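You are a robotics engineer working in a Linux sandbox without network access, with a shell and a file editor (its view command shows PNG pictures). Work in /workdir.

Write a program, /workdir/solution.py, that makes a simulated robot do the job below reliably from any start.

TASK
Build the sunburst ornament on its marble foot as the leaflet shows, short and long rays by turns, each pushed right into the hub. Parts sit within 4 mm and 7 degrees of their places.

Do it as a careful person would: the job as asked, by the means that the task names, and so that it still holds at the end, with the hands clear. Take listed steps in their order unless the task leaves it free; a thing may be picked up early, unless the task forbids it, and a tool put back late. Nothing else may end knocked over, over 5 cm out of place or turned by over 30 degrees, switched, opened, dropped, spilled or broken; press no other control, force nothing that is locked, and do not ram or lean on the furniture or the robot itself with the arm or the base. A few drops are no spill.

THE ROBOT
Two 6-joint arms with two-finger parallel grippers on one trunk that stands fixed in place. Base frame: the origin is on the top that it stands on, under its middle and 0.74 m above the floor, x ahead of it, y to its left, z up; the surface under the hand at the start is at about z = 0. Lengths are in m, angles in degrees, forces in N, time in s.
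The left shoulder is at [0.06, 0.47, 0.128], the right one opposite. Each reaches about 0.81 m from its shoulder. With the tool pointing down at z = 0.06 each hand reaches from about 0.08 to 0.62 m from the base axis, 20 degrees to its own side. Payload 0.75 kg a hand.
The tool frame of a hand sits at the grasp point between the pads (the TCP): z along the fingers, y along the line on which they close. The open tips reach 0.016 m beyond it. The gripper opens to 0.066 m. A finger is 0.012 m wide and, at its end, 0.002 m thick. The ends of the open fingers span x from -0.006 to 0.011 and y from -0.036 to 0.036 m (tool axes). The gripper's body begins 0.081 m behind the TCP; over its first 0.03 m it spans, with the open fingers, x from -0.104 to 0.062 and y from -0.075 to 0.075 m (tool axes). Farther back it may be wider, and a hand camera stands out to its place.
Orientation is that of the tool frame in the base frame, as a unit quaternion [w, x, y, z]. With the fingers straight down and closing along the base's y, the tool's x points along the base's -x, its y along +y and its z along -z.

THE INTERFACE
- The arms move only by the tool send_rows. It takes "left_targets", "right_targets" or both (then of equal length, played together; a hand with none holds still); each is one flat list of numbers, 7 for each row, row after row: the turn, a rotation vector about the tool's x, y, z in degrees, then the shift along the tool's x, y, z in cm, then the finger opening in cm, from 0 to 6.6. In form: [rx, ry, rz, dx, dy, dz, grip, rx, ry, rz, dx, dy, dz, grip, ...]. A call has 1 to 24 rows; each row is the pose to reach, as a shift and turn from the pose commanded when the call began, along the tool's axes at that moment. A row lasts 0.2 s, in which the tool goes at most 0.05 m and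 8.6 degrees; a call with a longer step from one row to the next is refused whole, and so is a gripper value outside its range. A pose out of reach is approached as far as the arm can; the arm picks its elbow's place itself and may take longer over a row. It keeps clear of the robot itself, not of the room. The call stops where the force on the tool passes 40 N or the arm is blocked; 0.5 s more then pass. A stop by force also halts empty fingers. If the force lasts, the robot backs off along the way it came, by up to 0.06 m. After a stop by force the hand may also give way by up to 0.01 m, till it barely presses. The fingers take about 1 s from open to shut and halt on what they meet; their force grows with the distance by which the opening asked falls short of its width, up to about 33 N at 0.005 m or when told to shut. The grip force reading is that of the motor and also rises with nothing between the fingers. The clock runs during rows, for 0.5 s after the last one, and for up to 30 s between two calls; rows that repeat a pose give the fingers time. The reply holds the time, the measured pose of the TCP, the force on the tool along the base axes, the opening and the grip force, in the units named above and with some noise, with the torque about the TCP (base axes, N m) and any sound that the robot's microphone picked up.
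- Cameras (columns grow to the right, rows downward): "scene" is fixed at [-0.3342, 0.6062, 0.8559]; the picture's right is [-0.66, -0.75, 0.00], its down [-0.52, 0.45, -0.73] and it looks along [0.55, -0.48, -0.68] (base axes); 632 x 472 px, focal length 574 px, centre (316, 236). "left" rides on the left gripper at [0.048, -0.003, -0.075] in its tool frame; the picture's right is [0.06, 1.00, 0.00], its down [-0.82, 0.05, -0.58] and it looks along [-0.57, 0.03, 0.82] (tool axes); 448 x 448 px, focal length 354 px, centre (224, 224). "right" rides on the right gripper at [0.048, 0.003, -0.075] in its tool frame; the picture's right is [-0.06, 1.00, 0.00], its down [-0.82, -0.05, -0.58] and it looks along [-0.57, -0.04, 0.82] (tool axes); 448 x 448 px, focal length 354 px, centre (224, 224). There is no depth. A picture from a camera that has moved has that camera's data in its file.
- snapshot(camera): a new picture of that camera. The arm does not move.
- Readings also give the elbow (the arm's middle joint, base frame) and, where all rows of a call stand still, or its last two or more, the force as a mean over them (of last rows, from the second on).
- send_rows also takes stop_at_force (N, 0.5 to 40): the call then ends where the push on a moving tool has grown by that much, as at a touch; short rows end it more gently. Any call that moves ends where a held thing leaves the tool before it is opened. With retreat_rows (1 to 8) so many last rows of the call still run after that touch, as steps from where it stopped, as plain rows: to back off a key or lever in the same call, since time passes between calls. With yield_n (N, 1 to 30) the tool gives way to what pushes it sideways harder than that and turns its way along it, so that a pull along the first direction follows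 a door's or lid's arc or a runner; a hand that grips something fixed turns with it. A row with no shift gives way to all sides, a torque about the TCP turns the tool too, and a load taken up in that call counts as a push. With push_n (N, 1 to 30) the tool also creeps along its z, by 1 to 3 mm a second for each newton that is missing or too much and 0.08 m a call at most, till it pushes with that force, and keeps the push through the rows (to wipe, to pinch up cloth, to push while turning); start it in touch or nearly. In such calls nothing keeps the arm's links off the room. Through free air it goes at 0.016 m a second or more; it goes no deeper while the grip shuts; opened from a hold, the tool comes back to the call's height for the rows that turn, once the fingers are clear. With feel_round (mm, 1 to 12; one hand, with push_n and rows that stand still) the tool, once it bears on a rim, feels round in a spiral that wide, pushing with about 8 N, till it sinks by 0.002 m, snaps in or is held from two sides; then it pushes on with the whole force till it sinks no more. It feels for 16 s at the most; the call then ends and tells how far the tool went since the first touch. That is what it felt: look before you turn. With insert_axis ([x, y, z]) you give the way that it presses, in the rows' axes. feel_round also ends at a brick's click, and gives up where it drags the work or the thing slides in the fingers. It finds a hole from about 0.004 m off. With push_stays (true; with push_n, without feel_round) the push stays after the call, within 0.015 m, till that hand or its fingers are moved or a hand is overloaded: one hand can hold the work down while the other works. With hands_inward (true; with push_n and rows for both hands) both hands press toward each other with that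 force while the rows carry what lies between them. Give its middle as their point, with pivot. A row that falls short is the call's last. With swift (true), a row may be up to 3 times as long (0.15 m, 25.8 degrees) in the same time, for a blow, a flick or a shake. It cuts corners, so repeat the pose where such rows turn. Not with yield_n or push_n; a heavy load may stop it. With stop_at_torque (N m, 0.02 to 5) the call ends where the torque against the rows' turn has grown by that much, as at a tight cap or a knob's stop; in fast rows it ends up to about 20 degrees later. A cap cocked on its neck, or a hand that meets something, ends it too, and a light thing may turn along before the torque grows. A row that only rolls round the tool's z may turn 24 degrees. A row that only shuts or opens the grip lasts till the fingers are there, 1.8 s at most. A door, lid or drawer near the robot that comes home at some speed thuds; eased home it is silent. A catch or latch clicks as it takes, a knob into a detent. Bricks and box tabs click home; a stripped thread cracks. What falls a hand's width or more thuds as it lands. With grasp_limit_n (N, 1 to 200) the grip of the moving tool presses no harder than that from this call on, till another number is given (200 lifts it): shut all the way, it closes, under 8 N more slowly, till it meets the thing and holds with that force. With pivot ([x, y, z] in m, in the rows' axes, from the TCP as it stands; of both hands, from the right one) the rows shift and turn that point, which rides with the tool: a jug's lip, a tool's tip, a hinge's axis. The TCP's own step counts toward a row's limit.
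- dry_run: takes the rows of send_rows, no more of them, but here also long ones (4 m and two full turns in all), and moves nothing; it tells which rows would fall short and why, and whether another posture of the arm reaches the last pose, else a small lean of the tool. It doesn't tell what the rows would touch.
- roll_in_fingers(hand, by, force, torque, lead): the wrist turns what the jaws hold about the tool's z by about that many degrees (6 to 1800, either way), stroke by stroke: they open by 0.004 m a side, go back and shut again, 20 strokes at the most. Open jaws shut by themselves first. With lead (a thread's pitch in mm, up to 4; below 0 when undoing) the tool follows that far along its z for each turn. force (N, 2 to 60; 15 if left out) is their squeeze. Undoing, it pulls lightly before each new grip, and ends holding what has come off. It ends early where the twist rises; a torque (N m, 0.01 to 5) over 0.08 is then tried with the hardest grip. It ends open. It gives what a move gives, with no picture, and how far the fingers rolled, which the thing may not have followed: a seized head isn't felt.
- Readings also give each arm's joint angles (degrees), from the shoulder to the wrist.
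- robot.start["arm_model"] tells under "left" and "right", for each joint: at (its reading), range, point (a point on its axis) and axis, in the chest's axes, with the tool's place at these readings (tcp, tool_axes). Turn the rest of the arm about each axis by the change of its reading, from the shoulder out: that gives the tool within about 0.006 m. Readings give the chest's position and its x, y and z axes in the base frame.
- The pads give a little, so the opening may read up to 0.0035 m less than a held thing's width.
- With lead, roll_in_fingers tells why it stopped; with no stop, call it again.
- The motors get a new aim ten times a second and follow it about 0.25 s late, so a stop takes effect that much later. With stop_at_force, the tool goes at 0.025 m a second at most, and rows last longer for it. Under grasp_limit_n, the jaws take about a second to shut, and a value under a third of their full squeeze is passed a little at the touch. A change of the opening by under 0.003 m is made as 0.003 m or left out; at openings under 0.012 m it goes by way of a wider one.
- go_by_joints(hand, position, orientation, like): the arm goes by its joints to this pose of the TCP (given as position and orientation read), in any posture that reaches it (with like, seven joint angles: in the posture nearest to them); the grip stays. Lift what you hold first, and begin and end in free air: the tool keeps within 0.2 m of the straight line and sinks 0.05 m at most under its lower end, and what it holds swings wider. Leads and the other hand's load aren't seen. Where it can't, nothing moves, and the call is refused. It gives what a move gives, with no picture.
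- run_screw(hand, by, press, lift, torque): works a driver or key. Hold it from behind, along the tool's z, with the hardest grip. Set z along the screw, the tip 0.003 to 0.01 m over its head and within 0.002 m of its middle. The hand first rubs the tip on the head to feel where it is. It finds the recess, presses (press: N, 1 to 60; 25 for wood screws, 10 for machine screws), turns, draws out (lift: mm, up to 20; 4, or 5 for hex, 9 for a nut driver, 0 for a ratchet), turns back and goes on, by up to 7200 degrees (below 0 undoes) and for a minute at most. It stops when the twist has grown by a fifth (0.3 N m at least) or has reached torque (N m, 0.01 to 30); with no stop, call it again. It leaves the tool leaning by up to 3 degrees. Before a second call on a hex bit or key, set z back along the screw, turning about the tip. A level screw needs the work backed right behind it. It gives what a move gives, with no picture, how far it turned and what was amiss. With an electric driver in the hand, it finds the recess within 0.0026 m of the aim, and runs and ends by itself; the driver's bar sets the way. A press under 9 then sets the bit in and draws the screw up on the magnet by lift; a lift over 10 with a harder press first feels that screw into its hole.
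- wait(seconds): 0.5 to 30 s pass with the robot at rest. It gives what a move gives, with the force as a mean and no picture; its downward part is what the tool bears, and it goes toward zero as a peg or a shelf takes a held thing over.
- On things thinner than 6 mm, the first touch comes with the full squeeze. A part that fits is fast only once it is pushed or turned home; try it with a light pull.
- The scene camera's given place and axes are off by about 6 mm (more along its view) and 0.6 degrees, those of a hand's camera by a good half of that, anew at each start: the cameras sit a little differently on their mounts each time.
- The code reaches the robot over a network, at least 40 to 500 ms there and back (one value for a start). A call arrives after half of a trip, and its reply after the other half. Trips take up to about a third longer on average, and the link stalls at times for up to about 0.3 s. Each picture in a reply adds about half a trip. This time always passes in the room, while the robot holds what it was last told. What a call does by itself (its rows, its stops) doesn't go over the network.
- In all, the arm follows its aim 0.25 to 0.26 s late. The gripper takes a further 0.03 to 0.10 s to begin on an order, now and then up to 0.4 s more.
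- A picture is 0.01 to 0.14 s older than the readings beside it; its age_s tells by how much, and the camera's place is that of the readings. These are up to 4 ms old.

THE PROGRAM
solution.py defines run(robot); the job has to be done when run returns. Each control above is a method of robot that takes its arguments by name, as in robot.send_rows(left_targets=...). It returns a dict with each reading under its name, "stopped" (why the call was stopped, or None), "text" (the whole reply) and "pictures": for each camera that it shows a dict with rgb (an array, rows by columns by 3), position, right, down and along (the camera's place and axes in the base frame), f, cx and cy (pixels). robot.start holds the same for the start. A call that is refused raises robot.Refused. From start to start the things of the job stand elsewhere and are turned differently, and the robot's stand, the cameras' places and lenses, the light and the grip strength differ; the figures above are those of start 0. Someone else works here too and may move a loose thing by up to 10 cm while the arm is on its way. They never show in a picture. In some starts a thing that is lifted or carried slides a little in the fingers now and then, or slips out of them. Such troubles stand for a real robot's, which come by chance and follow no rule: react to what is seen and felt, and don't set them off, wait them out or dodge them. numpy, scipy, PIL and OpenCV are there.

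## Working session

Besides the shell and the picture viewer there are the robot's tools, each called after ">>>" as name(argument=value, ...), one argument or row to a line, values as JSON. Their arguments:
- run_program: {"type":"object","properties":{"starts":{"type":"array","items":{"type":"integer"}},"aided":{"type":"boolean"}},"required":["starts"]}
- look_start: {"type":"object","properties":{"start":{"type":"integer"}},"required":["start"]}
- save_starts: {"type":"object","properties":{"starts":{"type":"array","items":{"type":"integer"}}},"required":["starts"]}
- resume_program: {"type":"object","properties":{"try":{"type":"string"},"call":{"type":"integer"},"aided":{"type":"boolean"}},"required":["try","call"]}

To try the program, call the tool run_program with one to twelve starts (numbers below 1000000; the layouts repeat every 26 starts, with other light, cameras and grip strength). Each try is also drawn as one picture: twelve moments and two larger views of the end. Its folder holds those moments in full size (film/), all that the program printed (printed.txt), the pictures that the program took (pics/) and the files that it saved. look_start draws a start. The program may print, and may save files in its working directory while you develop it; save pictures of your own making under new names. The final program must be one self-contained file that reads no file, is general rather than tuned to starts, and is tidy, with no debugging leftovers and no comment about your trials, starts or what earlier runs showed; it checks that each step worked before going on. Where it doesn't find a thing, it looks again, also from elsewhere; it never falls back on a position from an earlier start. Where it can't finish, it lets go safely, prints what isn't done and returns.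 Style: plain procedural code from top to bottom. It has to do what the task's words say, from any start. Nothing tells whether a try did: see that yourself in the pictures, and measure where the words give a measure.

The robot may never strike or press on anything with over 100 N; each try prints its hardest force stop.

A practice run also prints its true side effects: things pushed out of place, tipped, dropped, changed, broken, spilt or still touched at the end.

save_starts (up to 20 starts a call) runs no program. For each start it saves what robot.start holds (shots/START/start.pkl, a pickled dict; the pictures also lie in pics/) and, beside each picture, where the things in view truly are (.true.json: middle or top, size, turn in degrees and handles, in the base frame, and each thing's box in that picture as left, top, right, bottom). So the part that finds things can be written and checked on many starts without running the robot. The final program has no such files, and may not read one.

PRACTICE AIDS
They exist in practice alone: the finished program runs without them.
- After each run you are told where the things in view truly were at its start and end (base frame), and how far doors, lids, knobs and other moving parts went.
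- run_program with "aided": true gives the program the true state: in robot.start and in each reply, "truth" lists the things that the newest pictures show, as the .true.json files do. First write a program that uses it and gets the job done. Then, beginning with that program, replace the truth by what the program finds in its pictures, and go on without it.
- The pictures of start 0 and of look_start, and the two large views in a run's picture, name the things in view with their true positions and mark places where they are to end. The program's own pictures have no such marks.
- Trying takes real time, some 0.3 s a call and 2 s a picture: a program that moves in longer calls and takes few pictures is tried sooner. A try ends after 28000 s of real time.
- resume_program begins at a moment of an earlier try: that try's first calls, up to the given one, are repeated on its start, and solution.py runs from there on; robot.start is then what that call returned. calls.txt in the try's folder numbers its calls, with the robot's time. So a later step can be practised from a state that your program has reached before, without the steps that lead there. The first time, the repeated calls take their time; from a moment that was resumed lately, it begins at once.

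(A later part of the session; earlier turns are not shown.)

```bash
cd /workdir && cat src/p3_motion.py
```

```text
# ---------------------------------------------------------------- planning

JOINT_WEIGHTS = np.array([1.2, 1.2, 1.0, 0.6, 0.7, 0.45])
LINK_BALLS = [(k, balls_along(start, end, radius)) for k, start, end, radius in LINKS]
LINK_BALLS[0] = (1, LINK_BALLS[0][1][4:])
FAR = 0.04
MAY_STAND = {"leaflet": solid(corners([0.29, -0.1, 0], [0.7, 0.8, 0.28])),  # kept clear till these are found
             **{name: solid(corners([-0.1, -0.4, 0], [0.5, 0.4, 0.14])) for name in ("foot", *BLOCKS)}}


def load_of(hand):
    return next(iter(borne_by(hand)), None)


def obstacles(hand, leave_out=(), other_arm=True):
    """The bodies that this arm has to keep off."""
    held = [hand] if other_arm else HANDS
    names = [name for name in found_things() if name not in leave_out and parents[name] not in held]
    unknown = [body for name, body in MAY_STAND.items() if name not in poses]
    return FIXTURES + unknown + thing_bodies(names) + (arm_bodies(OTHER[hand]) if other_arm else [])


def gaps(centres, radii, bodies):
    """For each set of balls, its least distance from the bodies, FAR at most."""
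    points, sizes = np.ascontiguousarray(centres.reshape(-1, 3).T), np.tile(radii, len(centres))
    least, squares = np.full(len(sizes), FAR), (points ** 2).sum(0)
    for planes, centre, extent in bodies:
        near = np.flatnonzero(squares - 2 * centre @ points < (extent + FAR + radii.max()) ** 2 - centre @ centre)
        least[near] = np.minimum(least[near], (planes[:, :3] @ points[:, near] + planes[:, 3:]).max(0) - sizes[near])
    return least.reshape(len(centres), len(radii)).min(1)


def clearance(hand, q, bodies, opening, load=None):
    """How far the arm, at each of these postures, keeps from the bodies and from itself."""
    frames = link_poses(poses[hand + " base"], q)
    balls = hand_balls(opening)
    if load:
        part = BALLS[kind_of(load)]
        balls = np.vstack([balls, np.column_stack([carry(poses[load], part[:, :3]), part[:, 3]])])
    parts = [(6, balls)] + LINK_BALLS
    centres = np.concatenate([carry(frames[k], rows[:, :3]) for k, rows in parts], 1)
    least = gaps(centres, np.concatenate([rows[:, 3] for _, rows in parts]), bodies)
    outer = balls[(balls[:, 2] > -0.135) & (balls[:, 3] > 0.01)]
    for k, start, end, radius in LINKS[:2]:
        centres = carry(inverse(frames[k]) @ frames[6], outer[:, :3])
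        least = np.minimum(least, 4 * gaps(centres, outer[:, 3], [rod(start, 0.85 * np.array(end), radius - 0.003)]))
    return least


def slack(hand, q):
    """How far the nearest joint is from its end."""
    read = q - arms[hand].error
    return np.minimum(read - JOINT_LOW[hand], JOINT_HIGH[hand] - read).min(-1)


def postures(hand, tools):
    return joint_angles(poses[hand + " base"], tools)


def slide(tools, way, distances):
    """Each tool pose shifted along its way by each of the distances."""
    return shift(np.asarray(way)[..., None, :] * np.asarray(distances)[:, None]) @ tools[..., None, :, :]


def gap_costs(gap):
    return np.where(gap > 2.5 * MM, 6 * np.exp(-np.abs(gap) / 0.005), np.inf)


def stroke_costs(hand, strokes, bodies, opening, wanted=True):
    """For the wanted rows of postures: a cost that grows near obstacles and joint ends, infinite if unfit."""
    room = slack(hand, strokes).min(1)
    smooth = np.abs(np.diff(strokes, axis=1)).max((1, 2), initial=0) < 0.8
    fit_rows = np.flatnonzero((room > 0) & smooth & wanted)
    costs = np.full(len(strokes), np.inf)
    for batch in np.array_split(fit_rows, 1 + len(fit_rows) // 100) if len(fit_rows) else ():
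        gap = clearance(hand, strokes[batch].reshape(-1, 6), bodies, opening).reshape(len(batch), -1).min(1)
        costs[batch] = gap_costs(gap) + 4 * np.exp(-room[batch] / 0.04)
    return costs


def travel(first, second):
    return np.linalg.norm((first - second) * JOINT_WEIGHTS, axis=-1)


def route(hand, goal):
    """Postures that lead from the present one to the goal through free air, or None."""
    bodies, opening, load = obstacles(hand), arms[hand].opening, load_of(hand)
    ends = np.array([joints(hand), goal])
    end_gaps = clearance(hand, ends, bodies, opening, load)

    def free(q):
        from_ends = travel(q[:, None], ends)
        needed = np.minimum((end_gaps - 0.002 - 0.25 * np.abs(end_gaps) + 0.03 * from_ends).min(1), 0.02)
        return clearance(hand, q, bodies, opening, load) > needed

    def passable(first, second):
        return free(np.linspace(first, second, 3 + int(travel(first, second) / 0.03))).all()

    if passable(*ends):
        return ends[1:]
    tools = tool_at(hand, ends)
    ways = [np.broadcast_to(Z, (2, 3)), -tools[:, :3, 2], unit(Z + X - tools[:, :3, 2])]
    nodes = np.vstack([postures(hand, slide(tools, way, [0.04, 0.08, 0.14])).reshape(-1, 6) for way in ways])
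    nodes = np.vstack([nodes[slack(hand, nodes) > 0], HOME[hand]])
    mixes = rng.random((250, 1))
    drawn = mixes * rng.choice(nodes, 250) + (1 - mixes) * rng.choice(nodes, 250)
    drawn += rng.normal(size=(250, 6)) * rng.uniform(0.03, 0.3, (250, 1)) / JOINT_WEIGHTS
    nodes = np.vstack([nodes, drawn[slack(hand, drawn) > 0]])
    nodes = np.vstack([ends, nodes[free(nodes)][:90]])
    lengths = travel(nodes[:, None], nodes) + 0.15
    for _ in range(200):
        reached, before = dijkstra(lengths, indices=0, return_predecessors=True)
        if np.isinf(reached[1]):
            return None
        path = [1]
        while path[0]:
            path.insert(0, before[path[0]])
        blocked = [(a, b) for a, b in zip(path, path[1:]) if not passable(nodes[a], nodes[b])]
        if not blocked:
            return nodes[path[1:]]
        for a, b in blocked:
            lengths[a, b] = lengths[b, a] = 0
    return None


def way_up(hand):
    """Postures that lift the hand above everything on the bench, leaning it as the reach demands."""
    tool = where(hand)
    rise = max(0.33 - tool[2, 3], 0.01) * (Z - 0.1 * X)
    axis = unit(np.cross(tool[:3, 3] - SHOULDER[hand][:3, 3], Z))
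    shares = np.linspace(0.25, 1, 4)[:, None]
    leans = np.arange(0, 60, 5)[:, None, None] * DEG * shares * axis
    tools = from_twist(np.concatenate([leans, 0 * leans], -1).reshape(-1, 6)).reshape(-1, 4, 4, 4) @ tool
    tools[..., :3, 3] = tool[:3, 3] + shares * rise
    paths = postures(hand, tools)
    return paths[np.argmax(np.isfinite(paths).all((1, 2)) & (slack(hand, paths[:, -1]) > 0))]


def looking_from(hand, eyes, target, up):
    """Tool poses whose camera is at the eyes, sees the target and has `up` toward the picture's top."""
    cameras = aimed(eyes, target - eyes, np.cross(target - eyes, up)) @ turn(0, -8 * DEG)
    return cameras @ inverse(poses[hand + " camera"])


HOME = {hand: joint_angles(SHOULDER[hand], shift([0.27, 0.42 * SIDE[hand], 0.34]) @ turn(1, np.pi)) for hand in HANDS}


# ---------------------------------------------------------------- moving
# An arm's goal is the posture that it should read; its aim is what it is told, so that it gets there
# against friction and weight.

TRAIL = np.array([[-0.14, -3.85, -0.88, -0.2, -0.2, -0.17],  # of falling angles; the shoulder's per metre of reach
                  [0.14, -0.3, 0, 0.2, 0.2, 0.17]]) * DEG  # of rising angles


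def hear(reply):
    """Takes the readings from a reply; the tool's pose refines the coarser joint angles."""
    for hand, arm in arms.items():
        q = np.radians(reply[hand + "_joint angles"])[[0, 1, 3, 4, 5, 6]]
        q[[0, 3, 5]] *= -SIDE[hand]
        pose = shift(reply[hand + "_position"])
        pose[:3, :3] = Rotation.from_quat(np.roll(reply[hand + "_orientation"], -1)).as_matrix()
        trust = 0.0006 / np.array([0.0008] * 3 + [0.00012] * 3)
        rows = trust[:, None] * joint_twists(SHOULDER[hand], q)
        misfit = trust * to_twist(inverse(link_poses(SHOULDER[hand], q)[6]) @ pose)
        arm.read = q + np.linalg.solve(rows.T @ rows + np.eye(6), rows.T @ misfit)
        arm.opening = max(reply[hand + "_gripper_width"], 0)
        arm.angles = reply[hand + "_joint angles"]


def begin(robot):
    hear(robot.start)
    for hand, arm in arms.items():
        arm.aim = arm.goal = arm.read
        arm.grip, arm.rising, arm.trim = WIDE_OPEN, np.ones(6, int), np.zeros((2, 6))
        note(hand + " base", None, SHOULDER[hand], 0)
        note(hand + " camera", hand, CAMERA[hand], 0)
    doubt_arms()


def reset_aim(robot, hand):
    """Aims the arm at its present pose: rows count from its aim, which is unknown at first and after a stop."""
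    arm = arms[hand]
    arm.aim = arm.goal = arm.read
    tool = link_poses(SHOULDER[hand], arm.read)[6]
    orientation = np.roll(Rotation.from_matrix(tool[:3, :3]).as_quat(), 1)
    with suppress(robot.Refused):
        hear(robot.go_by_joints(hand=hand, position=tool[:3, 3].tolist(), orientation=orientation.tolist(),
                                like=list(arm.angles)))


def trailing(hand, q):
    """How far the joints stay behind their aim on their present ways."""
    arm, frames = arms[hand], link_poses(SHOULDER[hand], q)
    reach = np.linalg.norm(((frames[4] + frames[6]) / 2 - SHOULDER[hand])[:2, 3])
    return (TRAIL * [1, reach, 1, 1, 1, 1] + arm.trim)[arm.rising, range(6)]


def small_steps(hand, start, path, pace):
    """Fills in postures along a path, so that no row is longer than the pace allows."""
    steps = []
    for first, second in zip([start, *path], path):
        tools = link_poses(SHOULDER[hand], np.linspace(first, second, 21))[6]
        twists = to_twist(inverse(tools[:-1]) @ tools[1:])
        size = max(np.linalg.norm(twists[:, :3], axis=1).max() / DEG / 7, np.linalg.norm(twists[:, 3:], axis=1).max() / 0.04)
        steps += list(np.linspace(first, second, 2 + int(20 * size / pace))[1:])
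    return np.array(steps)


def as_rows(hand, aims):
    tools = link_poses(SHOULDER[hand], np.vstack([arms[hand].aim, aims]))[6]
    twists = to_twist(inverse(tools[0]) @ tools[1:]) * np.repeat([1 / DEG, 100], 3)
    for before, twist in zip(twists, twists[1:]):
        if np.linalg.norm(twist[:3] - before[:3]) > 180:
            twist[:3] -= 360 * unit(twist[:3])
    return {hand + "_targets": np.column_stack([twists, np.full(len(aims), 100 * arms[hand].grip)]).ravel().tolist()}


def allowed(robot, hand, path):
    """Asks the robot whether it can follow these postures."""
    steps = small_steps(hand, arms[hand].goal, path - arms[hand].error, 1)
    steps = steps[np.unique(np.linspace(0, len(steps) - 1, 24).round().astype(int))]
    try:
        return "fall short" not in robot.dry_run(**as_rows(hand, steps))["text"]
    except robot.Refused:
        return False


def send(robot, hand, aims):
    arm = arms[hand]
    reply = robot.send_rows(**as_rows(hand, aims))
    hear(reply)
    arm.aim = aims[-1]
    if reply["stopped"] or "out of reach" in reply["text"]:
        reset_aim(robot, hand)
        raise Failed(f"the {hand} arm stopped: {reply['stopped'] or 'out of reach'}")


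def follow(robot, hand, path, pace=1.0):
    """Sends the arm through these postures and lets it settle."""
    if not np.isfinite(path).all():
        raise Failed(f"the {hand} arm doesn't reach that far")
    arm, aims = arms[hand], []
    for goal in small_steps(hand, arm.goal, path - arm.error, pace):
        arm.rising = np.where(np.abs(goal - arm.goal) > 0.02 * DEG, goal > arm.goal, arm.rising)
        arm.goal = goal
        aims.append(goal + trailing(hand, goal))
    aims = small_steps(hand, arm.aim, aims + aims[-1:], 1.15)
    for part in np.array_split(aims, 1 + (len(aims) - 1) // 24):
        send(robot, hand, part)


def move_straight(robot, hand, offset, pace=0.4):
    """Shifts the tool from its goal along a straight line, as far as the joints allow."""
    tool, length = tool_at(hand, arms[hand].goal + arms[hand].error), np.linalg.norm(offset)
    path = postures(hand, slide(tool, unit(offset), np.linspace(0, length, 2 + int(length / 0.008))[1:]))
    within = np.logical_and.accumulate(slack(hand, path) > -0.3 * DEG)
    if within.any():
        follow(robot, hand, path[within], pace)


def set_grip(robot, hand, opening):
    arms[hand].grip = min(opening, WIDE_OPEN)
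    send(robot, hand, np.tile(arms[hand].aim, (3, 1)))


def take_route(robot, hand, path):
    follow(robot, hand, np.repeat(path, 2, axis=0)[:-1])


def at_home(hand):
    return travel(joints(hand), HOME[hand]) < 0.1


def park(robot, hand):
    if not at_home(hand):
        path = route(hand, HOME[hand])
        if path is None:
            raise Failed(f"the {hand} arm finds no way back")
        take_route(robot, hand, path)


def go(robot, hand, strokes, costs, opening=None):
    """Moves to the start of the cheapest stroke that can be reached, and tells which that is.

    Empty fingers take the given opening: before the move if it is narrower, else after it.
    """
    other, tried = OTHER[hand], []
    if opening and opening < arms[hand].grip:
        set_grip(robot, hand, opening)
    for k in np.argsort(costs)[:np.isfinite(costs).sum()]:
        if any(travel(strokes[k, 0], earlier) < 0.25 for earlier in tried):
            continue
        tried.append(strokes[k, 0])
        crowded = len(tried) > 2 or clearance(hand, strokes[k], arm_bodies(other), WIDE_OPEN).min() < 0.015
        if crowded and not load_of(other):
            park(robot, other)
        path = route(hand, strokes[k, 0])
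        if path is not None and allowed(robot, hand, np.vstack([path, strokes[k]])):
            take_route(robot, hand, path)
            if opening and opening > arms[hand].grip:
                set_grip(robot, hand, opening)
            return k
        if len(tried) == 8:
            break
    raise Failed(f"the {hand} arm finds no way there")


def snapshot(robot, hand):
    picture = picture_from(hand, robot.snapshot(camera=hand)["pictures"][hand])
    picture.stance = {each: (arm.read, arm.opening) for each, arm in arms.items()}
    return picture


def move_to_view(robot, hand, points, far, liking, leave_out=(), keep_off=()):
    """Brings a camera to where it sees the points from about this far, if it can before the bare bench.

    liking gives a cost for each direction from the points to the camera.
    """
    middle, count = points.mean(0), 3000
    ways = unit(rng.normal(size=(count, 3)))
    ways[:, 2] = np.abs(ways[:, 2])
    distances = far * rng.uniform(0.85, 1.4, count)
    eyes = middle + distances[:, None] * ways
    q = postures(hand, looking_from(hand, eyes, middle, rng.normal(size=(count, 3))))
    costs = liking(ways) + 3 * np.abs(distances / far - 1) + 0.4 * travel(q, joints(hand))
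    costs[~(slack(hand, q) > 2 * DEG)] = np.inf
    costs[np.argsort(costs)[150:]] = np.inf
    opening = None if load_of(hand) else WIDE_OPEN
    chosen = np.flatnonzero(np.isfinite(costs))
    gap = clearance(hand, q[chosen], obstacles(hand) + list(keep_off), opening or arms[hand].opening, load_of(hand))
    costs[chosen] += np.where(gap > 0.015, np.exp(-np.abs(gap) / 0.015), np.inf)
    bodies = in_the_way(hand, leave_out)
    for k in np.flatnonzero(np.isfinite(costs)):
        costs[k] += 6 * hidden(eyes[k], points, bodies, 3 * MM).mean()
        costs[k] += hidden(eyes[k], points + 0.5 * unit(points - eyes[k]), bodies, 5 * MM).mean()
    go(robot, hand, q[:, None], costs, opening)


def creep_up(robot, hand, tool, way, point, within):
    """Comes to a tool pose along a way, till a point (tool axes) is on that line.

    On the last stretch every joint turns as it will when the tool goes on, so that its friction is
    taken up. What is still missing then trims the aims, and the stretch is repeated.
    """
    arm = arms[hand]
    goal, before = postures(hand, slide(tool, way, [0, -0.008]))
    if not slack(hand, goal) > -0.3 * DEG:
        raise Failed(f"the {hand} arm doesn't reach that far")
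    before = goal - np.sign(goal - before) * np.maximum(np.abs(goal - before), 0.35 * DEG)
    for _ in range(4):
        follow(robot, hand, np.linspace(before, goal, 4)[[0, 0, 1, 2, 3]], 0.3)
        arm.trim[arm.rising, range(6)] += 0.55 * np.clip(goal - joints(hand), -0.5 * DEG, 0.5 * DEG)
        miss = (carry(tool, point[None]) - carry(where(hand), point[None]))[0]
        if np.linalg.norm(miss - way * (miss @ way)) < within and abs(miss @ way) < within + MM:
            break
```

```bash
cd /workdir && cat src/p4_task.py
```

```text
# ---------------------------------------------------------------- looking over the bench

BENCH = np.array([[x, y, 0] for x in np.arange(-0.1, 0.51, 0.025) for y in np.arange(-0.45, 0.51, 0.025)])


def from_direction(way, weight):
    return lambda ways: weight * np.linalg.norm(ways - unit(np.array(way, float)), axis=1)


def look(robot, hands, focus):
    """Takes a picture with each of these hands, and tells which things any of them showed."""
    focus = [each for name in focus for each in bearers(name)]
    return {name for hand in hands for name, share in take_in(snapshot(robot, hand), focus).items() if share}


def survey(robot):
    """Finds the things on the bench from above, and with that the errors of both arms."""
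    for hand in HANDS:
        reset_aim(robot, hand)
        follow(robot, hand, way_up(hand))
    views = [("left", (0.15, 0.22, 0), (0.1, 0.1, 1), 0.42), ("left", (0.14, 0.05, 0), (0.5, 0.5, 1), 0.4),
             ("left", (0.36, 0.3, 0.05), (-0.35, -0.35, 1), 0.55), ("left", (0.08, 0.18, 0), (0.7, 0, 1), 0.4),
             ("right", (0.15, -0.22, 0), (0.1, -0.1, 1), 0.42), ("right", (0.14, 0, 0), (0.5, -0.5, 1), 0.4),
             ("right", (0.2, -0.1, 0), (-0.1, -0.7, 1), 0.35)]
    pictures = []
    for hand, target, way, far in views:
        with suppress(Failed):
            park(robot, OTHER[hand])
            move_to_view(robot, hand, np.array([target], float), far, from_direction(way, 6), THINGS)
            pictures.append(snapshot(robot, hand))
            take_in(pictures[-1])
    # A second pass over the same pictures starts from good guesses and so fits more of them.
    stance = {hand: (arm.read, arm.opening) for hand, arm in arms.items()}
    doubt_arms()
    for name in found_things():
        doubt_afresh(name, spread(0.05, 3, 8, 0.1) if parents[name] is None else spread(1.5, 1.5, 0.6, 0.3))
    for picture in pictures:
        for hand, arm in arms.items():
            arm.read, arm.opening = picture.stance[hand]
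        take_in(picture)
    for hand, arm in arms.items():
        arm.read, arm.opening = stance[hand]


def search(robot, name):
    """Looks for a thing from one place after another, first near where it was last."""
    last = where(name)[:3, 3] * [1, 1, 0] if name in poses else (0.4 * X + 0.3 * Y if name == "leaflet" else 0.15 * X)
    hope = np.exp(-np.linalg.norm(BENCH - last, axis=1) / 0.1)
    near = np.linalg.norm(BENCH[:, None] - BENCH, axis=2) < 0.08
    for _ in range(12):
        spots = near[(near @ hope).argmax()]
        points = BENCH[spots & (hope > 0.3 * hope[spots].max())]
        hope[spots] *= 0.3
        way, far = ((-0.35, -0.35, 1), 0.55) if name == "leaflet" else (Z + 0.25 * rng.normal(size=3), 0.34)
        for hand in sorted(HANDS, key=lambda each: 0.3 * bool(load_of(each)) - SIDE[each] * points[:, 1].mean()):
            with suppress(Failed):
                park(robot, OTHER[hand])
                move_to_view(robot, hand, points, far, from_direction(way, 3))
                picture = snapshot(robot, hand)
                take_in(picture)
                hope[tints_at(picture, unexplained(picture, name), BENCH) != UNSEEN] *= 0.2
                break
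        if not missing(name):
            return
    raise Failed(f"the {kind_of(name)} is nowhere to be seen")


def find_missing(robot):
    for name in THINGS:
        if name in lost or name in STANDING and name not in poses:
            search(robot, name)


# ---------------------------------------------------------------- choosing grips

PASSING_COST = 3.5


def symmetries(kind, step=12):
    """The turns after which a part is as good as before."""
    spins = turn(2, np.arange(0, 360, 180 if kind == "hub" else step) * DEG)
    return np.concatenate([spins, spins @ turn(0, np.pi)]) if kind in BEADS else spins


def width_of(kind):
    return 2 * (BEADS[kind][0] if kind in BEADS else HUB_HALF if kind == "hub" else HEAD_PROFILE[1, 0])


def grips_on(kind):
    """Tool poses in a part's axes, by grip and by symmetry, and what each grip costs."""
    if kind in BEADS:  # x and z of the pads on the part, their depth in the fingers, roll, lean, cost
        rows = [(0, 0, 9, roll, lean, (lean / 80) ** 2 + abs(roll) / 10)
                for lean in range(-90, 91, 6) for roll in (-12, 0, 12)]
    elif kind == "hub":
        rows = [(x, z, 9, 0, lean, (lean / 80) ** 2 + (z - 12) / 15 + abs(x) / 20)
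                for x, z in ((0, 12), (0, 22), (0, 30), (-14, 26), (14, 26)) for lean in range(-70, 71, 5)]
    else:
        top = RAY_LENGTH[kind] / MM
        rows = [(0, top - below, 8, 0, lean, min(((lean + 15) / 55) ** 2, 1.5) + (14 - below) / 4)
                for below in (14, 10) for lean in range(-120, 121, 10)]
        rows += [(0, z, 9, 0, side * lean, 1) for z in ((37,) if top < 100 else (50, 68))
                 for lean in range(70 if z < 40 else 60, 121, 10) for side in (-1, 1)]
    x, z, depth, roll, lean, costs = np.array(rows, float).T
    tools = (shift(np.outer(x, X) * MM + np.outer(z, Z) * MM) @ turn(0, roll * DEG) @ turn(1, lean * DEG + np.pi)
             @ shift(-PAD_X * X - np.outer(depth, Z) * MM))
    return symmetries(kind) @ tools[:, None], costs


def seat_of(kind, socket=0):
    """Where a part belongs: the thing that bears it, its pose there, and how far it slides in."""
    large, small = (2 * BEADS[bead][1] for bead in BEADS)
    if kind in RAY_LENGTH:
        bearer, depth = "hub", SOCKET_DEPTH
        pose = turn(1, socket * SOCKET_PITCH) @ shift((HUB_RADIUS - SOCKET_DEPTH) * Z)
    else:
        bottom = FOOT_TOP + {"large bead": 0, "small bead": large, "hub": large + small}[kind]
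        bearer, depth, pose = "foot", POST_TOP - bottom, shift(bottom * Z - mouth_of(kind))
    return SimpleNamespace(kind=kind, socket=socket, bearer=bearer, pose=pose, depth=depth)


def mouth_of(kind):
    """The point of a part that meets the post or the socket first."""
    return -Z * (BEADS[kind][1] if kind in BEADS else HUB_FLAT if kind == "hub" else 0)


def place_of(seat):
    return where(seat.bearer) @ seat.pose


def backed_off(tools, distances):
    return slide(tools, -tools[..., :3, 2], distances)


def fitting_strokes(hand, name, seat, tools):
    """Strokes that fit a part held at these tool poses (part axes) and leave it, and their costs."""
    tools, axis = place_of(seat) @ tools, place_of(seat)[:3, 2]
    strokes = postures(hand, np.concatenate([slide(tools, axis, [seat.depth + 0.02, seat.depth / 2, -0.003]),
                                             backed_off(tools, [0.035])], 1))
    return strokes, stroke_costs(hand, strokes, obstacles(hand, [name], False), width_of(seat.kind) + 0.012)


def grip_costs(hand, name, seat):
    """What it costs to fit a part with each grip, or else to pass it on."""
    tools, costs = grips_on(seat.kind)
    fitting = fitting_strokes(hand, name, seat, tools.reshape(-1, 4, 4))[1].reshape(tools.shape[:2]).min(1)
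    return costs + np.minimum(fitting, PASSING_COST + 3 * (fitting.min() < np.inf))


def way_out(name):
    """The shift that frees a part from what bears it."""
    if parents[name] in (None, *HANDS):
        return 0.015 * Z * (parents[name] is None)
    depth = POST_TOP - poses[name][2, 3] - mouth_of(name)[2] if parents[name] == "foot" else 0.02
    return (depth + 0.008) * where(name)[:3, 2]


def plan_grip(hand, name, costs, way):
    """Strokes that take a part with each grip and then shift it this way, and their costs."""
    tools = grips_on(kind_of(name))[0]
    costs, tools = np.repeat(costs, tools.shape[1]), tools.reshape(-1, 4, 4)
    there = where(name) @ tools
    strokes = postures(hand, np.concatenate([backed_off(there, [0.04, 0.018, 0]), slide(there, way, [1])], 1))
    bodies = obstacles(hand, [], parents[name] == OTHER[hand])
    costs = costs + stroke_costs(hand, strokes, bodies, width_of(kind_of(name)) + 0.018, np.isfinite(costs))
    return SimpleNamespace(hand=hand, name=name, tools=tools, strokes=strokes, costs=costs)


# ---------------------------------------------------------------- taking parts

def gripping(hand):
    return arms[hand].grip == 0 and arms[hand].opening > 1.5 * MM


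def back_off(robot, hand):
    move_straight(robot, hand, -0.04 * where(hand)[:3, 2])


def let_go(robot, hand):
    set_grip(robot, hand, arms[hand].opening + 0.014)
    back_off(robot, hand)


def close_on(robot, hand, name, costs, way):
    """Brings the open fingers round a part, watching it, and shuts them."""
    opening, plan = width_of(kind_of(name)) + 0.018, plan_grip(hand, name, costs, way)
    for _ in range(3):
        nearness = np.nan_to_num(0.2 * travel(plan.strokes[:, 0], joints(hand)))
        k = go(robot, hand, plan.strokes, plan.costs + nearness, opening)
        before = where(name)
        if name not in look(robot, [hand], [name]):
            confirm(robot, name)
        else:
            plan = plan_grip(hand, name, costs, way)
            if np.isfinite(plan.costs[k]) and np.linalg.norm((where(name) - before)[:3, 3]) < 0.008:
                break
        plan = plan_grip(hand, name, costs, way)
    else:
        raise Failed(f"the {kind_of(name)} can't be approached")
    for _ in range(2):
        tool = where(name) @ plan.tools[k]
        creep_up(robot, hand, tool, tool[:3, 2], PAD, 1.3 * MM)
        look(robot, [hand], [name])
        if missing(name) or np.linalg.norm(to_twist(inverse(tool) @ where(name) @ plan.tools[k])[3:]) < 1.5 * MM:
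            break
    if not missing(name):
        set_grip(robot, hand, 0)
    if not gripping(hand):
        set_grip(robot, hand, opening)
        back_off(robot, hand)
        confirm(robot, name)
        raise Failed(f"the fingers missed the {kind_of(name)}")


def confirm(robot, name):
    """Makes sure from nearby that a thing is where it is believed; else it, or what bears it, is lost."""
    root = bearers(name)[-1]
    for _ in range(2):
        if missing(name):
            break
        middle = carry(where(name), SOLIDS[kind_of(name)][0][1][None])
        hand = min(HANDS, key=lambda each: bool(load_of(each)) - SIDE[each] * middle[0, 1])
        move_to_view(robot, hand, middle, 0.22, from_direction(Z + 0.6 * rng.normal(size=3), 2), [name])
        seen = look(robot, [hand], [name])
        if name in seen:
            return
    else:
        lose(name if root in seen else root)
    raise Failed(f"the {kind_of(name)} is not where it was")


def lose(name):
    hand_over(name, None)
    lost.add(name)


def take_over(hand, name):
    hand_over(name, hand)
    doubt_more(name, spread(1.5, 1.5, 1, 0.3))
    unsettle(name)


def pick(robot, hand, name, costs):
    """Takes a part out of its holder or off the bench."""
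    close_on(robot, hand, name, costs, way_out(name))
    way, bearer = way_out(name), parents[name]
    take_over(hand, name)
    if bearer:
        unsettle(bearer, 0.3)
    move_straight(robot, hand, way + 0.005 * unit(way), 0.2)
    check_grip(hand)
    look(robot, [hand], [name])


def check_grip(hand):
    if not gripping(hand):
        raise Failed(f"the {kind_of(load_of(hand))} has slipped out")


def hold_out(robot, giver, name, costs):
    """Brings a held part to where the other hand can take it with one of the cheaper grips."""
    taker, opening = OTHER[giver], width_of(kind_of(name)) + 0.018
    tools = grips_on(kind_of(name))[0]
    costs, tools = np.repeat(costs, tools.shape[1]), poses[name] @ tools.reshape(-1, 4, 4)
    bodies = hand_bodies(np.eye(4), arms[giver].opening) + hand_bodies(shift(-0.02 * Z), arms[giver].opening + 0.014)
    balls = hand_balls(opening)
    costs = costs + gap_costs(gaps(carry(tools, balls[:, :3]), balls[:, 3], bodies) - 2 * MM)
    count = 60000
    choice = rng.choice(np.argsort(costs)[:60], count)
    parts = shift(rng.uniform([0.18, -0.15, 0.12], [0.34, 0.15, 0.3], (count, 3)))
    parts[:, :3, :3] = Rotation.from_quat(rng.normal(size=(count, 4))).as_matrix()
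    giving = postures(giver, backed_off(parts @ inverse(poses[name]), [0, 0.04]))
    taking = postures(taker, backed_off(parts @ inverse(poses[name]) @ tools[choice], [0.04, 0]))
    room = np.minimum(slack(giver, giving), slack(taker, taking)).min(1)
    costs = costs[choice] + 0.4 * travel(giving[:, 0], joints(giver)) + 0.4 * travel(taking[:, 0], HOME[taker])
    costs = np.where(room > 6 * DEG, costs + 5 * parts[:, 2, 3], np.inf)
    costs[np.argsort(costs)[60:]] = np.inf
    around = {hand: obstacles(hand, [name], False) for hand in HANDS}
    for k in np.flatnonzero(np.isfinite(costs)):
        gap = min(clearance(giver, giving[k], around[giver], opening, name).min(),
                  clearance(taker, taking[k], around[taker], opening).min())
        arm_gap = clearance(taker, taking[k], arm_bodies(giver, giving[k, 0])[:len(LINKS)], opening).min()
        costs[k] += gap_costs(min(gap, arm_gap) - 0.012)
    go(robot, giver, giving, costs)


def pass_on(robot, giver, name, seat):
    """Passes a part to the other hand in mid-air."""
    taker = OTHER[giver]
    costs = grip_costs(taker, name, seat)
    hold_out(robot, giver, name, costs)
    check_grip(giver)
    unsettle(name, 0.3)
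    look(robot, [giver], [name])
    close_on(robot, taker, name, costs, 0 * Z)
    take_over(taker, name)
    let_go(robot, giver)
    check_grip(taker)
    look(robot, [giver, taker], [name])


# ---------------------------------------------------------------- fitting parts

def offset_from(seat, name):
    """How a part lies to its seat: where its mouth is (seat axes), its tilt, and the doubt across."""
    pose, rows = relative(name, seat.bearer)
    pose, mouth = inverse(seat.pose) @ pose, mouth_of(seat.kind)
    across = (pose[:3, :3] @ adjoint(shift(-mouth))[3:] @ rows)[:2]
    doubt = np.sqrt(np.linalg.eigvalsh(across @ covariance @ across.T).max())
    return carry(pose, mouth[None])[0] - mouth, np.arccos(min(pose[2, 2], 1)), doubt


def engaged(seat, name):
    offset, tilt, _ = offset_from(seat, name)
    return np.linalg.norm(offset[:2]) < 4 * MM and -4 * MM < offset[2] < seat.depth - 3 * MM and tilt < 8 * DEG


def occupant(seat):
    """The part that has been left in a seat."""
    return next((name for name in borne_by(seat.bearer) if kind_of(name) == seat.kind
                 and np.linalg.norm(offset_from(seat, name)[0][:2]) < 5 * MM), None)


def filled(seat):
    name = occupant(seat)
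    return name is not None and not missing(name) and offset_from(seat, name)[0][2] < 2.5 * MM


def carrying_strokes(hand, name, seat):
    """For each symmetry of a held part, the stroke that fits it, and its cost."""
    turns = symmetries(seat.kind, 6)
    return turns, *fitting_strokes(hand, name, seat, turns @ inverse(poses[name]))


def watch(robot, hand, name, seat, stroke, earlier):
    """Puts the free hand's camera where it sees the seat across the earlier lines of sight."""
    place = place_of(seat)
    points = carry(place, mouth_of(seat.kind) + np.outer(seat.depth + np.array([0.002, 0.012, 0.025]), Z))
    ways = unit(np.array(earlier) - points[0])
    keep_off = [body for q in stroke[1:] for body in arm_bodies(hand, q)]

    def liking(views):
        return 3 * ((views @ ways.T) ** 2).sum(1) + 4 * (views @ place[:3, 2] - 0.4) ** 2

    with suppress(Failed):
        move_to_view(robot, OTHER[hand], points, 0.16, liking, [name], keep_off)
    return where(OTHER[hand] + " camera")[:3, 3]


def line_up(robot, hand, name, seat, stroke, eyes):
    """Brings the held part to just before its seat, as both cameras see it."""
    mouth, misses = mouth_of(seat.kind), 0
    for _ in range(7):
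        seen = look(robot, [OTHER[hand], hand], [name, seat.bearer])
        check_grip(hand)
        if missing(seat.bearer):
            break
        offset, tilt, doubt = offset_from(seat, name)
        if not {name, seat.bearer} <= seen or doubt > (0.45 + 0.15 * misses) * MM:
            misses += 1
            if misses > 3:
                break
            eyes.append(watch(robot, hand, name, seat, stroke, eyes))
        elif np.linalg.norm(offset[:2]) < 0.9 * MM and offset[2] < seat.depth + 5 * MM and tilt < 1.5 * DEG:
            return
        else:
            tool = place_of(seat) @ shift((seat.depth + 3 * MM) * Z) @ inverse(poses[name])
            creep_up(robot, hand, tool, -place_of(seat)[:3, 2], carry(poses[name], mouth[None])[0], 0.65 * MM)
    if seat.bearer not in seen:
        confirm(robot, seat.bearer)
    raise Failed(f"the {seat.kind} can't be lined up")


def advance(robot, hand, name, seat, stop):
    """Slides the held part along its seat's axis to this height, and tells how far it stays short."""
    start = offset_from(seat, name)[0][2]
    heights = np.linspace(start, stop, 2 + int(abs(start - stop) / 0.004))[1:]
    follow(robot, hand, postures(hand, slide(place_of(seat) @ inverse(poses[name]), place_of(seat)[:3, 2], heights)))
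    return offset_from(seat, name)[0][2] - stop


def push_home(robot, hand, name, seat):
    """Slides an engaged part on in short stages, so that a jam meets little force, and lets it go."""
    for _ in range(2):
        height = offset_from(seat, name)[0][2]
        for stop in np.linspace(height, -2 * MM, 2 + int(max(height, 0) / 0.011))[1:]:
            if advance(robot, hand, name, seat, stop) > 4.5 * MM:
                break
        unsettle(name, 0.3)
        unsettle(seat.bearer, 0.7 if seat.bearer == "hub" else 0.1)
        look(robot, [OTHER[hand]], [name, seat.bearer])
        if offset_from(seat, name)[0][2] < 1.5 * MM:
            break
    hand_over(name, seat.bearer)
    unsettle(name, 1.5)
    unsettle(seat.bearer, 1.0 if seat.bearer == "hub" else 0.2)
    let_go(robot, hand)
    if name not in look(robot, [hand, OTHER[hand]], [name]):
        confirm(robot, name)


def insert(robot, hand, name, seat):
    """Carries a held part to its seat and into it."""
    turns, strokes, costs = carrying_strokes(hand, name, seat)
    k = go(robot, hand, strokes, costs + np.nan_to_num(0.3 * travel(strokes[:, 0], joints(hand))))
    check_grip(hand)
    reframe(name, inverse(turns[k]))
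    unsettle(name, 0.3)
    eyes = [where(hand + " camera")[:3, 3]]
    eyes.append(watch(robot, hand, name, seat, strokes[k], eyes))
    for _ in range(4):
        line_up(robot, hand, name, seat, strokes[k], eyes)
        if advance(robot, hand, name, seat, seat.depth - 5.5 * MM) < 2.5 * MM:
            look(robot, [OTHER[hand]], [name, seat.bearer])
            if engaged(seat, name):
                return push_home(robot, hand, name, seat)
        advance(robot, hand, name, seat, seat.depth + 10 * MM)
        unsettle(name, 0.6)
        unsettle(seat.bearer, 0.5)
        eyes.append(watch(robot, hand, name, seat, strokes[k], eyes))
    raise Failed(f"the {seat.kind} doesn't go in")


# ---------------------------------------------------------------- the job

SEATS = [seat_of(kind) for kind in (*BEADS, "hub")] + [seat_of("short ray", k) for k in (1, -1, 3, -3)] \
    + [seat_of("long ray", k) for k in (2, -2, 0)]


def fetch(robot, names, seat):
    """Picks up the one of these parts that is easiest to take and fit."""
    costs = {hand: grip_costs(hand, names[0], seat) for hand in HANDS}
    plans = [plan_grip(hand, name, costs[hand], way_out(name)) for name in names for hand in HANDS]
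    plan = min(plans, key=lambda each: each.costs.min())
    if np.isinf(plan.costs.min()):
        raise Failed(f"no {seat.kind} is in reach")
    pick(robot, plan.hand, plan.name, costs[plan.hand])
    return plan.name


def fit_part(robot, names, seat):
    """Gets one of these parts into the seat."""
    name = next((each for each in names if parents[each] in HANDS), None) or fetch(robot, names, seat)
    for _ in range(2):
        if carrying_strokes(parents[name], name, seat)[2].min() < PASSING_COST + 1.5:
            break
        pass_on(robot, parents[name], name, seat)
    insert(robot, parents[name], name, seat)
    return name


def recover(robot):
    """After a mishap: notes what has left the fingers, and opens those that hold nothing."""
    for hand in HANDS:
        if not gripping(hand):
            for name in borne_by(hand):
                lose(name)
            if arms[hand].grip == 0:
                set_grip(robot, hand, 0.03)


def build(robot):
    for seat in SEATS:
        for _ in range(4):
            try:
                find_missing(robot)
                if occupant(seat):
                    break
                names = [name for name in THINGS if kind_of(name) == seat.kind and parents[name] != seat.bearer]
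                fit_part(robot, names, seat)
            except Failed as trouble:
                print(trouble)
                recover(robot)
        else:
            return


def run(robot):
    begin(robot)
    survey(robot)
    build(robot)
    for hand in HANDS:
        park(robot, hand)
    print("not done:", [(seat.kind, seat.socket) for seat in SEATS if not filled(seat)])
```

```bash
cd /workdir && cat src/dev.py; cat tmp/lg.sh; cat tmp/ed.py; cat tmp/load.py; cat tmp/truth.py; cat tmp/mont.py; ls runs | tail -20
```

```text
# ================================================================ DEV ONLY
import pickle, time, traceback, sys, os
np.set_printoptions(precision=2, suppress=True, linewidth=200)
DEV = SimpleNamespace(n=0, pics=[], log=[], fits=[], t0=time.time(), t=0, truth={}, raw=[], out=open('dev.txt', 'w'))
def dev_fmt(T):
    return f"{T[:3,3]*1000} rot {to_twist(T)[:3]/DEG}"
def say(*a):
    print(f"[{DEV.n} t{DEV.t:.0f} r{time.time()-DEV.t0:.0f}]", *a, flush=True, file=DEV.out)
class Spy:
    def __init__(s, robot): s.r = robot; s.start = robot.start; s.Refused = robot.Refused
    def __getattr__(s, name):
        def call(**kw):
            DEV.n += 1
            try: reply = getattr(s.r, name)(**kw)
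            except s.r.Refused as e:
                say("REFUSED", name, e); raise
            DEV.t = reply.get("t", DEV.t)
            if name not in ("snapshot", "dry_run"): DEV.last = reply
            for th in reply.get("truth", None) or []: DEV.truth[th["name"]] = th
            if name == "dry_run" and "fall short" in reply["text"]: say("dry:", reply["text"][:200])
            if name not in ("snapshot", "dry_run"):
                extra = [l for l in reply["text"].split("\n") if not l.startswith(("t:", "left_", "right_", "chest", "left joints", "right joints", "stops so far"))]
                if extra or reply["stopped"]: say("REPLY", reply["stopped"], extra)
            return reply
        return call
def dev_overlay(pic):
    im = cv2.resize(np.ascontiguousarray(pic.rgb), None, fx=2, fy=2, interpolation=cv2.INTER_CUBIC)
    cam = where(pic.hand + " camera")
    for n, ok in pic.ok.items():
        if n not in poses: continue
        T = inverse(cam) @ where(n)
        rows, _ = showing(pic, kind_of(n), T, cam, hiding(pic.hand, [n]))
        col = (0, 200, 255) if ok is None else (0, 255, 0) if ok else (255, 0, 0)
        for u, v in pixels(pic, carry(T, rows[::2, :3])):
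            x, y = int(round(2 * u)), int(round(2 * v)); im[y:y + 2, x:x + 2] = col
    cv2.putText(im, f"{pic.n} {pic.hand}", (30, 30), 0, 0.9, (255, 255, 0), 2)
    cv2.imwrite(f"o{pic.n:04d}.jpg", im[..., ::-1], [1, 85])
def dev_flush():
    if DEV.pics:
        pic = DEV.pics.pop(); dev_overlay(pic); say("pic", pic.n, pic.hand, " ".join(DEV.fits)); DEV.fits.clear()
def wrap(name):
    def deco(f):
        g = globals()[name]; globals()[name] = lambda *a, **k: f(g, *a, **k)
    return deco
@wrap("picture_from")
def _(g, hand, data):
    p = g(hand, data); p.rgb = data["rgb"]; p.n = DEV.n; p.ok = {}; DEV.pics.append(p); return p
@wrap("snapshot")
def _(g, *a):
    dev_flush(); p = g(*a); DEV.raw.append((p.n, p.hand, remembered(), {h: dict(vars(arms[h])) for h in HANDS})); return p
@wrap("fit")
def _(g, p, n, prior):
    r = g(p, n, prior)
    if r: DEV.fits.append(f"{n.replace(' ','').replace('holder','H').replace('short','s').replace('long','l').replace('ray','r')}:{r.support:.2f}/{r.strain:.0f}")
    return r
@wrap("sight")
def _(g, p, n, *a):
    r = p.ok[n] = g(p, n, *a); return r
@wrap("follow")
def _(g, robot, hand, path, *a, **k):
    dev_flush()
    g(robot, hand, path, *a, **k); arm = arms[hand]; r = DEV.last
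    DEV.log.append((DEV.n, hand, arm.aim.copy(), arm.read.copy(), r[hand + "_contact_force"], r[hand + "_wrist_torque"], load_of(hand), arm.goal.copy(), arm.rising.copy()))
    name = load_of(hand)
    if name and getattr(DEV, "seat", None):
        m, tilt, doubt = offset_from(DEV.seat, name)
        if np.linalg.norm(m[:2]) < 0.02: say(f"   mouth {m*1000} (entry {DEV.seat.depth*1000:.0f}) tilt {tilt/DEG:.1f} +-{doubt*1000:.2f} F {r[hand + '_contact_force']} off {(arm.goal-arm.read)/DEG} w {arm.opening*1000:.1f}")
@wrap("set_grip")
def _(g, robot, hand, *a):
    dev_flush(); r = g(robot, hand, *a); say("grip", hand, f"{a[0]*1000:.0f} -> {arms[hand].opening*1000:.1f} mm {DEV.last[hand + '_finger_force']} N"); return r
@wrap("go")
def _(g, robot, hand, strokes, costs, *a):
    dev_flush(); k = g(robot, hand, strokes, costs, *a); say("go", sys._getframe(2).f_code.co_name, hand, (strokes[k, 0] / DEG).round(), f"cost {costs[k]:.1f} best {costs.min():.1f} of {np.isfinite(costs).sum()}"); return k
@wrap("creep_up")
def _(g, robot, hand, tool, way, point, *a):
    n = DEV.n; r = g(robot, hand, tool, way, point, *a)
    say("creep", DEV.n - n, "calls; miss", (inverse(tool) @ where(hand) @ np.r_[point, 1] - np.r_[point, 1])[:3] * 1000, "rot", to_twist(inverse(tool) @ where(hand))[:3] / DEG); return r
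@wrap("look")
def _(g, robot, hands, focus):
    r = g(robot, hands, focus); dev_flush()
    name = focus[0]
    if getattr(DEV, "seat", None) and not missing(name) and kind_of(name) == DEV.seat.kind:
        m, tilt, doubt = offset_from(DEV.seat, name)
        if np.linalg.norm(m[:2]) < 0.02: say(f"   seen  {m*1000} tilt {tilt/DEG:.1f} +-{doubt*1000:.2f}")
    return r
@wrap("discover")
def _(g, p, n):
    r = g(p, n); DEV.fits.append(f"<discover {n} {r:.2f}>"); return r
def dev_grip(name):
    T = inverse(poses[name]); pad = carry(T, np.array([[PAD_X, 0, 0.009]]))[0]
    return f"pad {pad*1000} lean {np.degrees(np.arctan2(T[2,0], -T[2,2])):.0f} roll {np.degrees(np.arcsin(T[2,1])):.0f} w {arms[parents[name]].opening*1000:.1f}"
def dev_state():
    for n in found_things(): say("  ", n, "on", parents[n], dev_fmt(poses[n]))
    for h in HANDS: say("  ", h, arms[h].error / DEG, "+-", np.sqrt(np.diag(covariance)[ROWS[h]]) / DEG, "cam", dev_fmt(inverse(CAMERA[h]) @ poses[h + " camera"]))
def dev_save(tag):
    dev_flush(); pickle.dump((remembered(), {h: vars(arms[h]) for h in HANDS}, {k: v for k, v in globals().items() if k in DEV_KEEP}), open(f"ck{DEV.n:04d}.pkl", "wb")); say("CHECKPOINT", tag)
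DEV_KEEP = ()
def dev_load(path):
    m, a, g = pickle.load(open(path, "rb")); m = (*m, set())[:5]; DEV.n = int(path[-8:-4])
    for h in HANDS: vars(arms[h]).update(a[h])
    recall(m); globals().update(g)
@wrap("survey")
def _(g, robot):
    g(robot); DEV.fits.clear(); dev_state(); dev_save("survey")
@wrap("pick")
def _(g, robot, hand, name, *a):
    DEV.seat = None; say("PICK", name, hand); r = g(robot, hand, name, *a); say("  in hand", dev_grip(name)); return r
@wrap("pass_on")
def _(g, robot, hand, name, *a):
    DEV.seat = None; say("PASS", name, hand); r = g(robot, hand, name, *a); say("  in hand", dev_grip(name)); return r
@wrap("insert")
def _(g, robot, hand, name, seat):
    DEV.seat = seat; say("INSERT", name, hand); return g(robot, hand, name, seat)
@wrap("search")
def _(g, robot, name):
    say("SEARCH", name); return g(robot, name)
@wrap("confirm")
def _(g, robot, name):
    say("CONFIRM", name); return g(robot, name)
@wrap("recover")
def _(g, robot):
    dev_flush(); say("TROUBLE", repr(sys.exc_info()[1]), "lost", lost); g(robot); dev_save("recovered")
@wrap("fit_part")
def _(g, robot, names, seat):
    name = g(robot, names, seat); say("FITTED", name, parents[name], offset_from(seat, name)[0] * 1000, filled(seat), 'hub', dev_fmt(poses['hub'])); dev_save("fitted " + name); return name
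_run = run
def run(robot):
    try:
        (dev_main if "dev_main" in globals() else _run)(Spy(robot))
    except Exception:
        traceback.print_exc(file=DEV.out); print('CRASH', repr(sys.exc_info()[1]))
    dev_flush(); dev_state(); pickle.dump(DEV.log, open("log.pkl", "wb")); pickle.dump(DEV.raw, open("raw.pkl", "wb")); say("END")
#!/bin/bash
# lg.sh run from to [pattern]: compact log
awk -v a=$2 -v b=$3 '{n=substr($1,2)+0} n>=a && n<=b' /workdir/runs/$1/dev.txt | grep -v "stops so far: ., the hardest at .. N'\]$" | grep -E "${4:-.}" | sed -E 's/ t[0-9]+ r[0-9]+\]/]/; s/ off \[.*\] w/ w/; s/\(entry [0-9]+\) //; s/(leaflet|hubH|rH|largebead|smallbead):[0-9.\/]+ ?//g' | tr -s ' ' | cut -c1-${W:-190}
def sub(f, a, b, n=1):
    f = "/workdir/src/" + {"1": "p1_shapes", "2": "p2_vision", "3": "p3_motion", "4": "p4_task", "d": "dev"}[str(f)] + ".py"
    s = open(f).read(); assert s.count(a) >= 1, (f, a); assert n == 0 or s.count(a) == 1, ("many", a); open(f, "w").write(s.replace(a, b))
def cut(f, start, end, b):
    f = "/workdir/src/" + {"1": "p1_shapes", "2": "p2_vision", "3": "p3_motion", "4": "p4_task", "d": "dev"}[str(f)] + ".py"
    s = open(f).read(); i = s.index(start); j = s.index(end, i + 1) if end else len(s); open(f, "w").write(s[:i] + b + s[j:])
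import sys,glob,types,pickle,time,os
sys.path.insert(0,'/workdir/tmp')
src=''.join(open(f).read() for f in sorted(glob.glob('/workdir/src/p*.py')))
open('/workdir/tmp/sol_all.py','w').write(src)
from sol_all import *
import sol_all as M
from mont import mont
np.set_printoptions(precision=3,suppress=True,linewidth=170)
def campose(d):
    T=shift(d['position']); u,_,v=np.linalg.svd(np.stack([d['right'],d['down'],d['along']],1)); T[:3,:3]=u@v; return T
def overlay(pic,rgb,names,scale=2,ok={}):
    im=cv2.resize(np.ascontiguousarray(rgb),None,fx=scale,fy=scale,interpolation=cv2.INTER_CUBIC)
    cam=where(pic.hand+' camera')
    for n in names:
        if n not in poses: continue
        T=inverse(cam)@where(n); rows,_=showing(pic,kind_of(n),T,cam,hiding(pic.hand,[n]))
        col=(0,200,255) if ok.get(n) is None else (0,255,0) if ok[n] else (255,0,0)
        for u,v in pixels(pic,carry(T,rows[:,:3])):
            x,y=int(round((u+0.5)*scale-1)),int(round((v+0.5)*scale-1)); im[y:y+2,x:x+2]=col
    return im
import json
from PIL import Image
def ck(path):
    m,a,g=pickle.load(open(path,'rb'))
    for h in HANDS: vars(arms[h]).update(a[h])
    recall((*m,set())[:5]); vars(M).update(g)
def loadpic(run,n):
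    f=[f for f in glob.glob(f'{run}/pics/{n:03d}_*.json') if 'true' not in f][0]; d=json.load(open(f)); h=f.split('_')[-1][:-5]
    d['rgb']=np.array(Image.open(f[:-5]+'.png').convert('RGB')); return h,d
def replay(run,n):
    raw=pickle.load(open(run+'/raw.pkl','rb')); fs=[f for f in sorted(glob.glob(run+'/pics/*.png'),key=lambda f:int(os.path.basename(f).split('_')[0])) if '/000_' not in f and 'scene' not in f]
    fs=fs[len(fs)-len(raw):]
    k=[r[0] for r in raw].index(n); _,h,m,a=raw[k]
    for g in HANDS: vars(arms[g]).update(a[g])
    recall((*m,set())[:5]); d=json.load(open(fs[k][:-4]+'.json')); d=dict(d); d['rgb']=np.array(Image.open(fs[k]).convert('RGB'))
    d.setdefault('cx',224); d.setdefault('cy',224)
    p=picture_from(h,d); p.rgb=d['rgb']; return p
from load import *
import json
LAY=[s for s in range(26) if s!=5]+[31]
def setup(s):
    poses.clear(); parents.clear(); covariance[:]=0
    st=pickle.load(open(f'/workdir/shots/{s}/start.pkl','rb'))
    class R: start=st
    begin(R)
    for h in HANDS: arms[h].read=arms[h].aim=arms[h].goal=HOME[h].copy()
    T=json.load(open(f'/workdir/shots/{s}/pics/000_scene.true.json'))['things']
    N={'marble foot':'foot'}
    note('foot',None,shift([0.14,0,0])@turn(2,-90*DEG),0)
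    hub=None
    for t in T:
        n=N.get(t['name'],t['name']); c=np.array(t['centre'])
        if n in LOOKS: note(n,None,shift([c[0],c[1],BEADS[n][1] if n in BEADS else 0])@turn(2,t['yaw']*DEG),0); stock(n)
        if n=='round hub': hub=shift([c[0],c[1],0])@turn(2,t['yaw']*DEG)
    if 'hub holder' not in poses and hub is not None: note('hub holder',None,hub,0); stock('hub holder')
import sys
from PIL import Image,ImageDraw
def mont(fs,out,cols=3,scale=1,rot=False):
    ims=[Image.open(f).convert('RGB') if isinstance(f,str) else Image.fromarray(f) for f in fs]
    if rot: ims=[i.rotate(180) for i in ims]
    ims=[i.resize((int(i.width*scale),int(i.height*scale)),Image.BICUBIC) for i in ims]
    w=max(i.width for i in ims);h=max(i.height for i in ims)
    cols=min(cols,len(ims))
    W=Image.new('RGB',(w*cols,h*((len(ims)+cols-1)//cols)))
    for k,i in enumerate(ims):
        ImageDraw.Draw(i).text((3,3),str(k),fill=(255,0,0)); W.paste(i,(w*(k%cols),h*(k//cols)))
    W.save(out)
if __name__=='__main__':
    mont(sys.argv[4:],'tmp/m.png',int(sys.argv[1]),float(sys.argv[2]),int(sys.argv[3]))
013_start10
014_start10
015_start1
015_start10
016_start10
017_start10
018_start1
018_start10
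019_start1
019_start12
019_start15
019_start16
019_start17
019_start21
019_start23
019_start24
019_start3
019_start6
019_start7
019_start9
```

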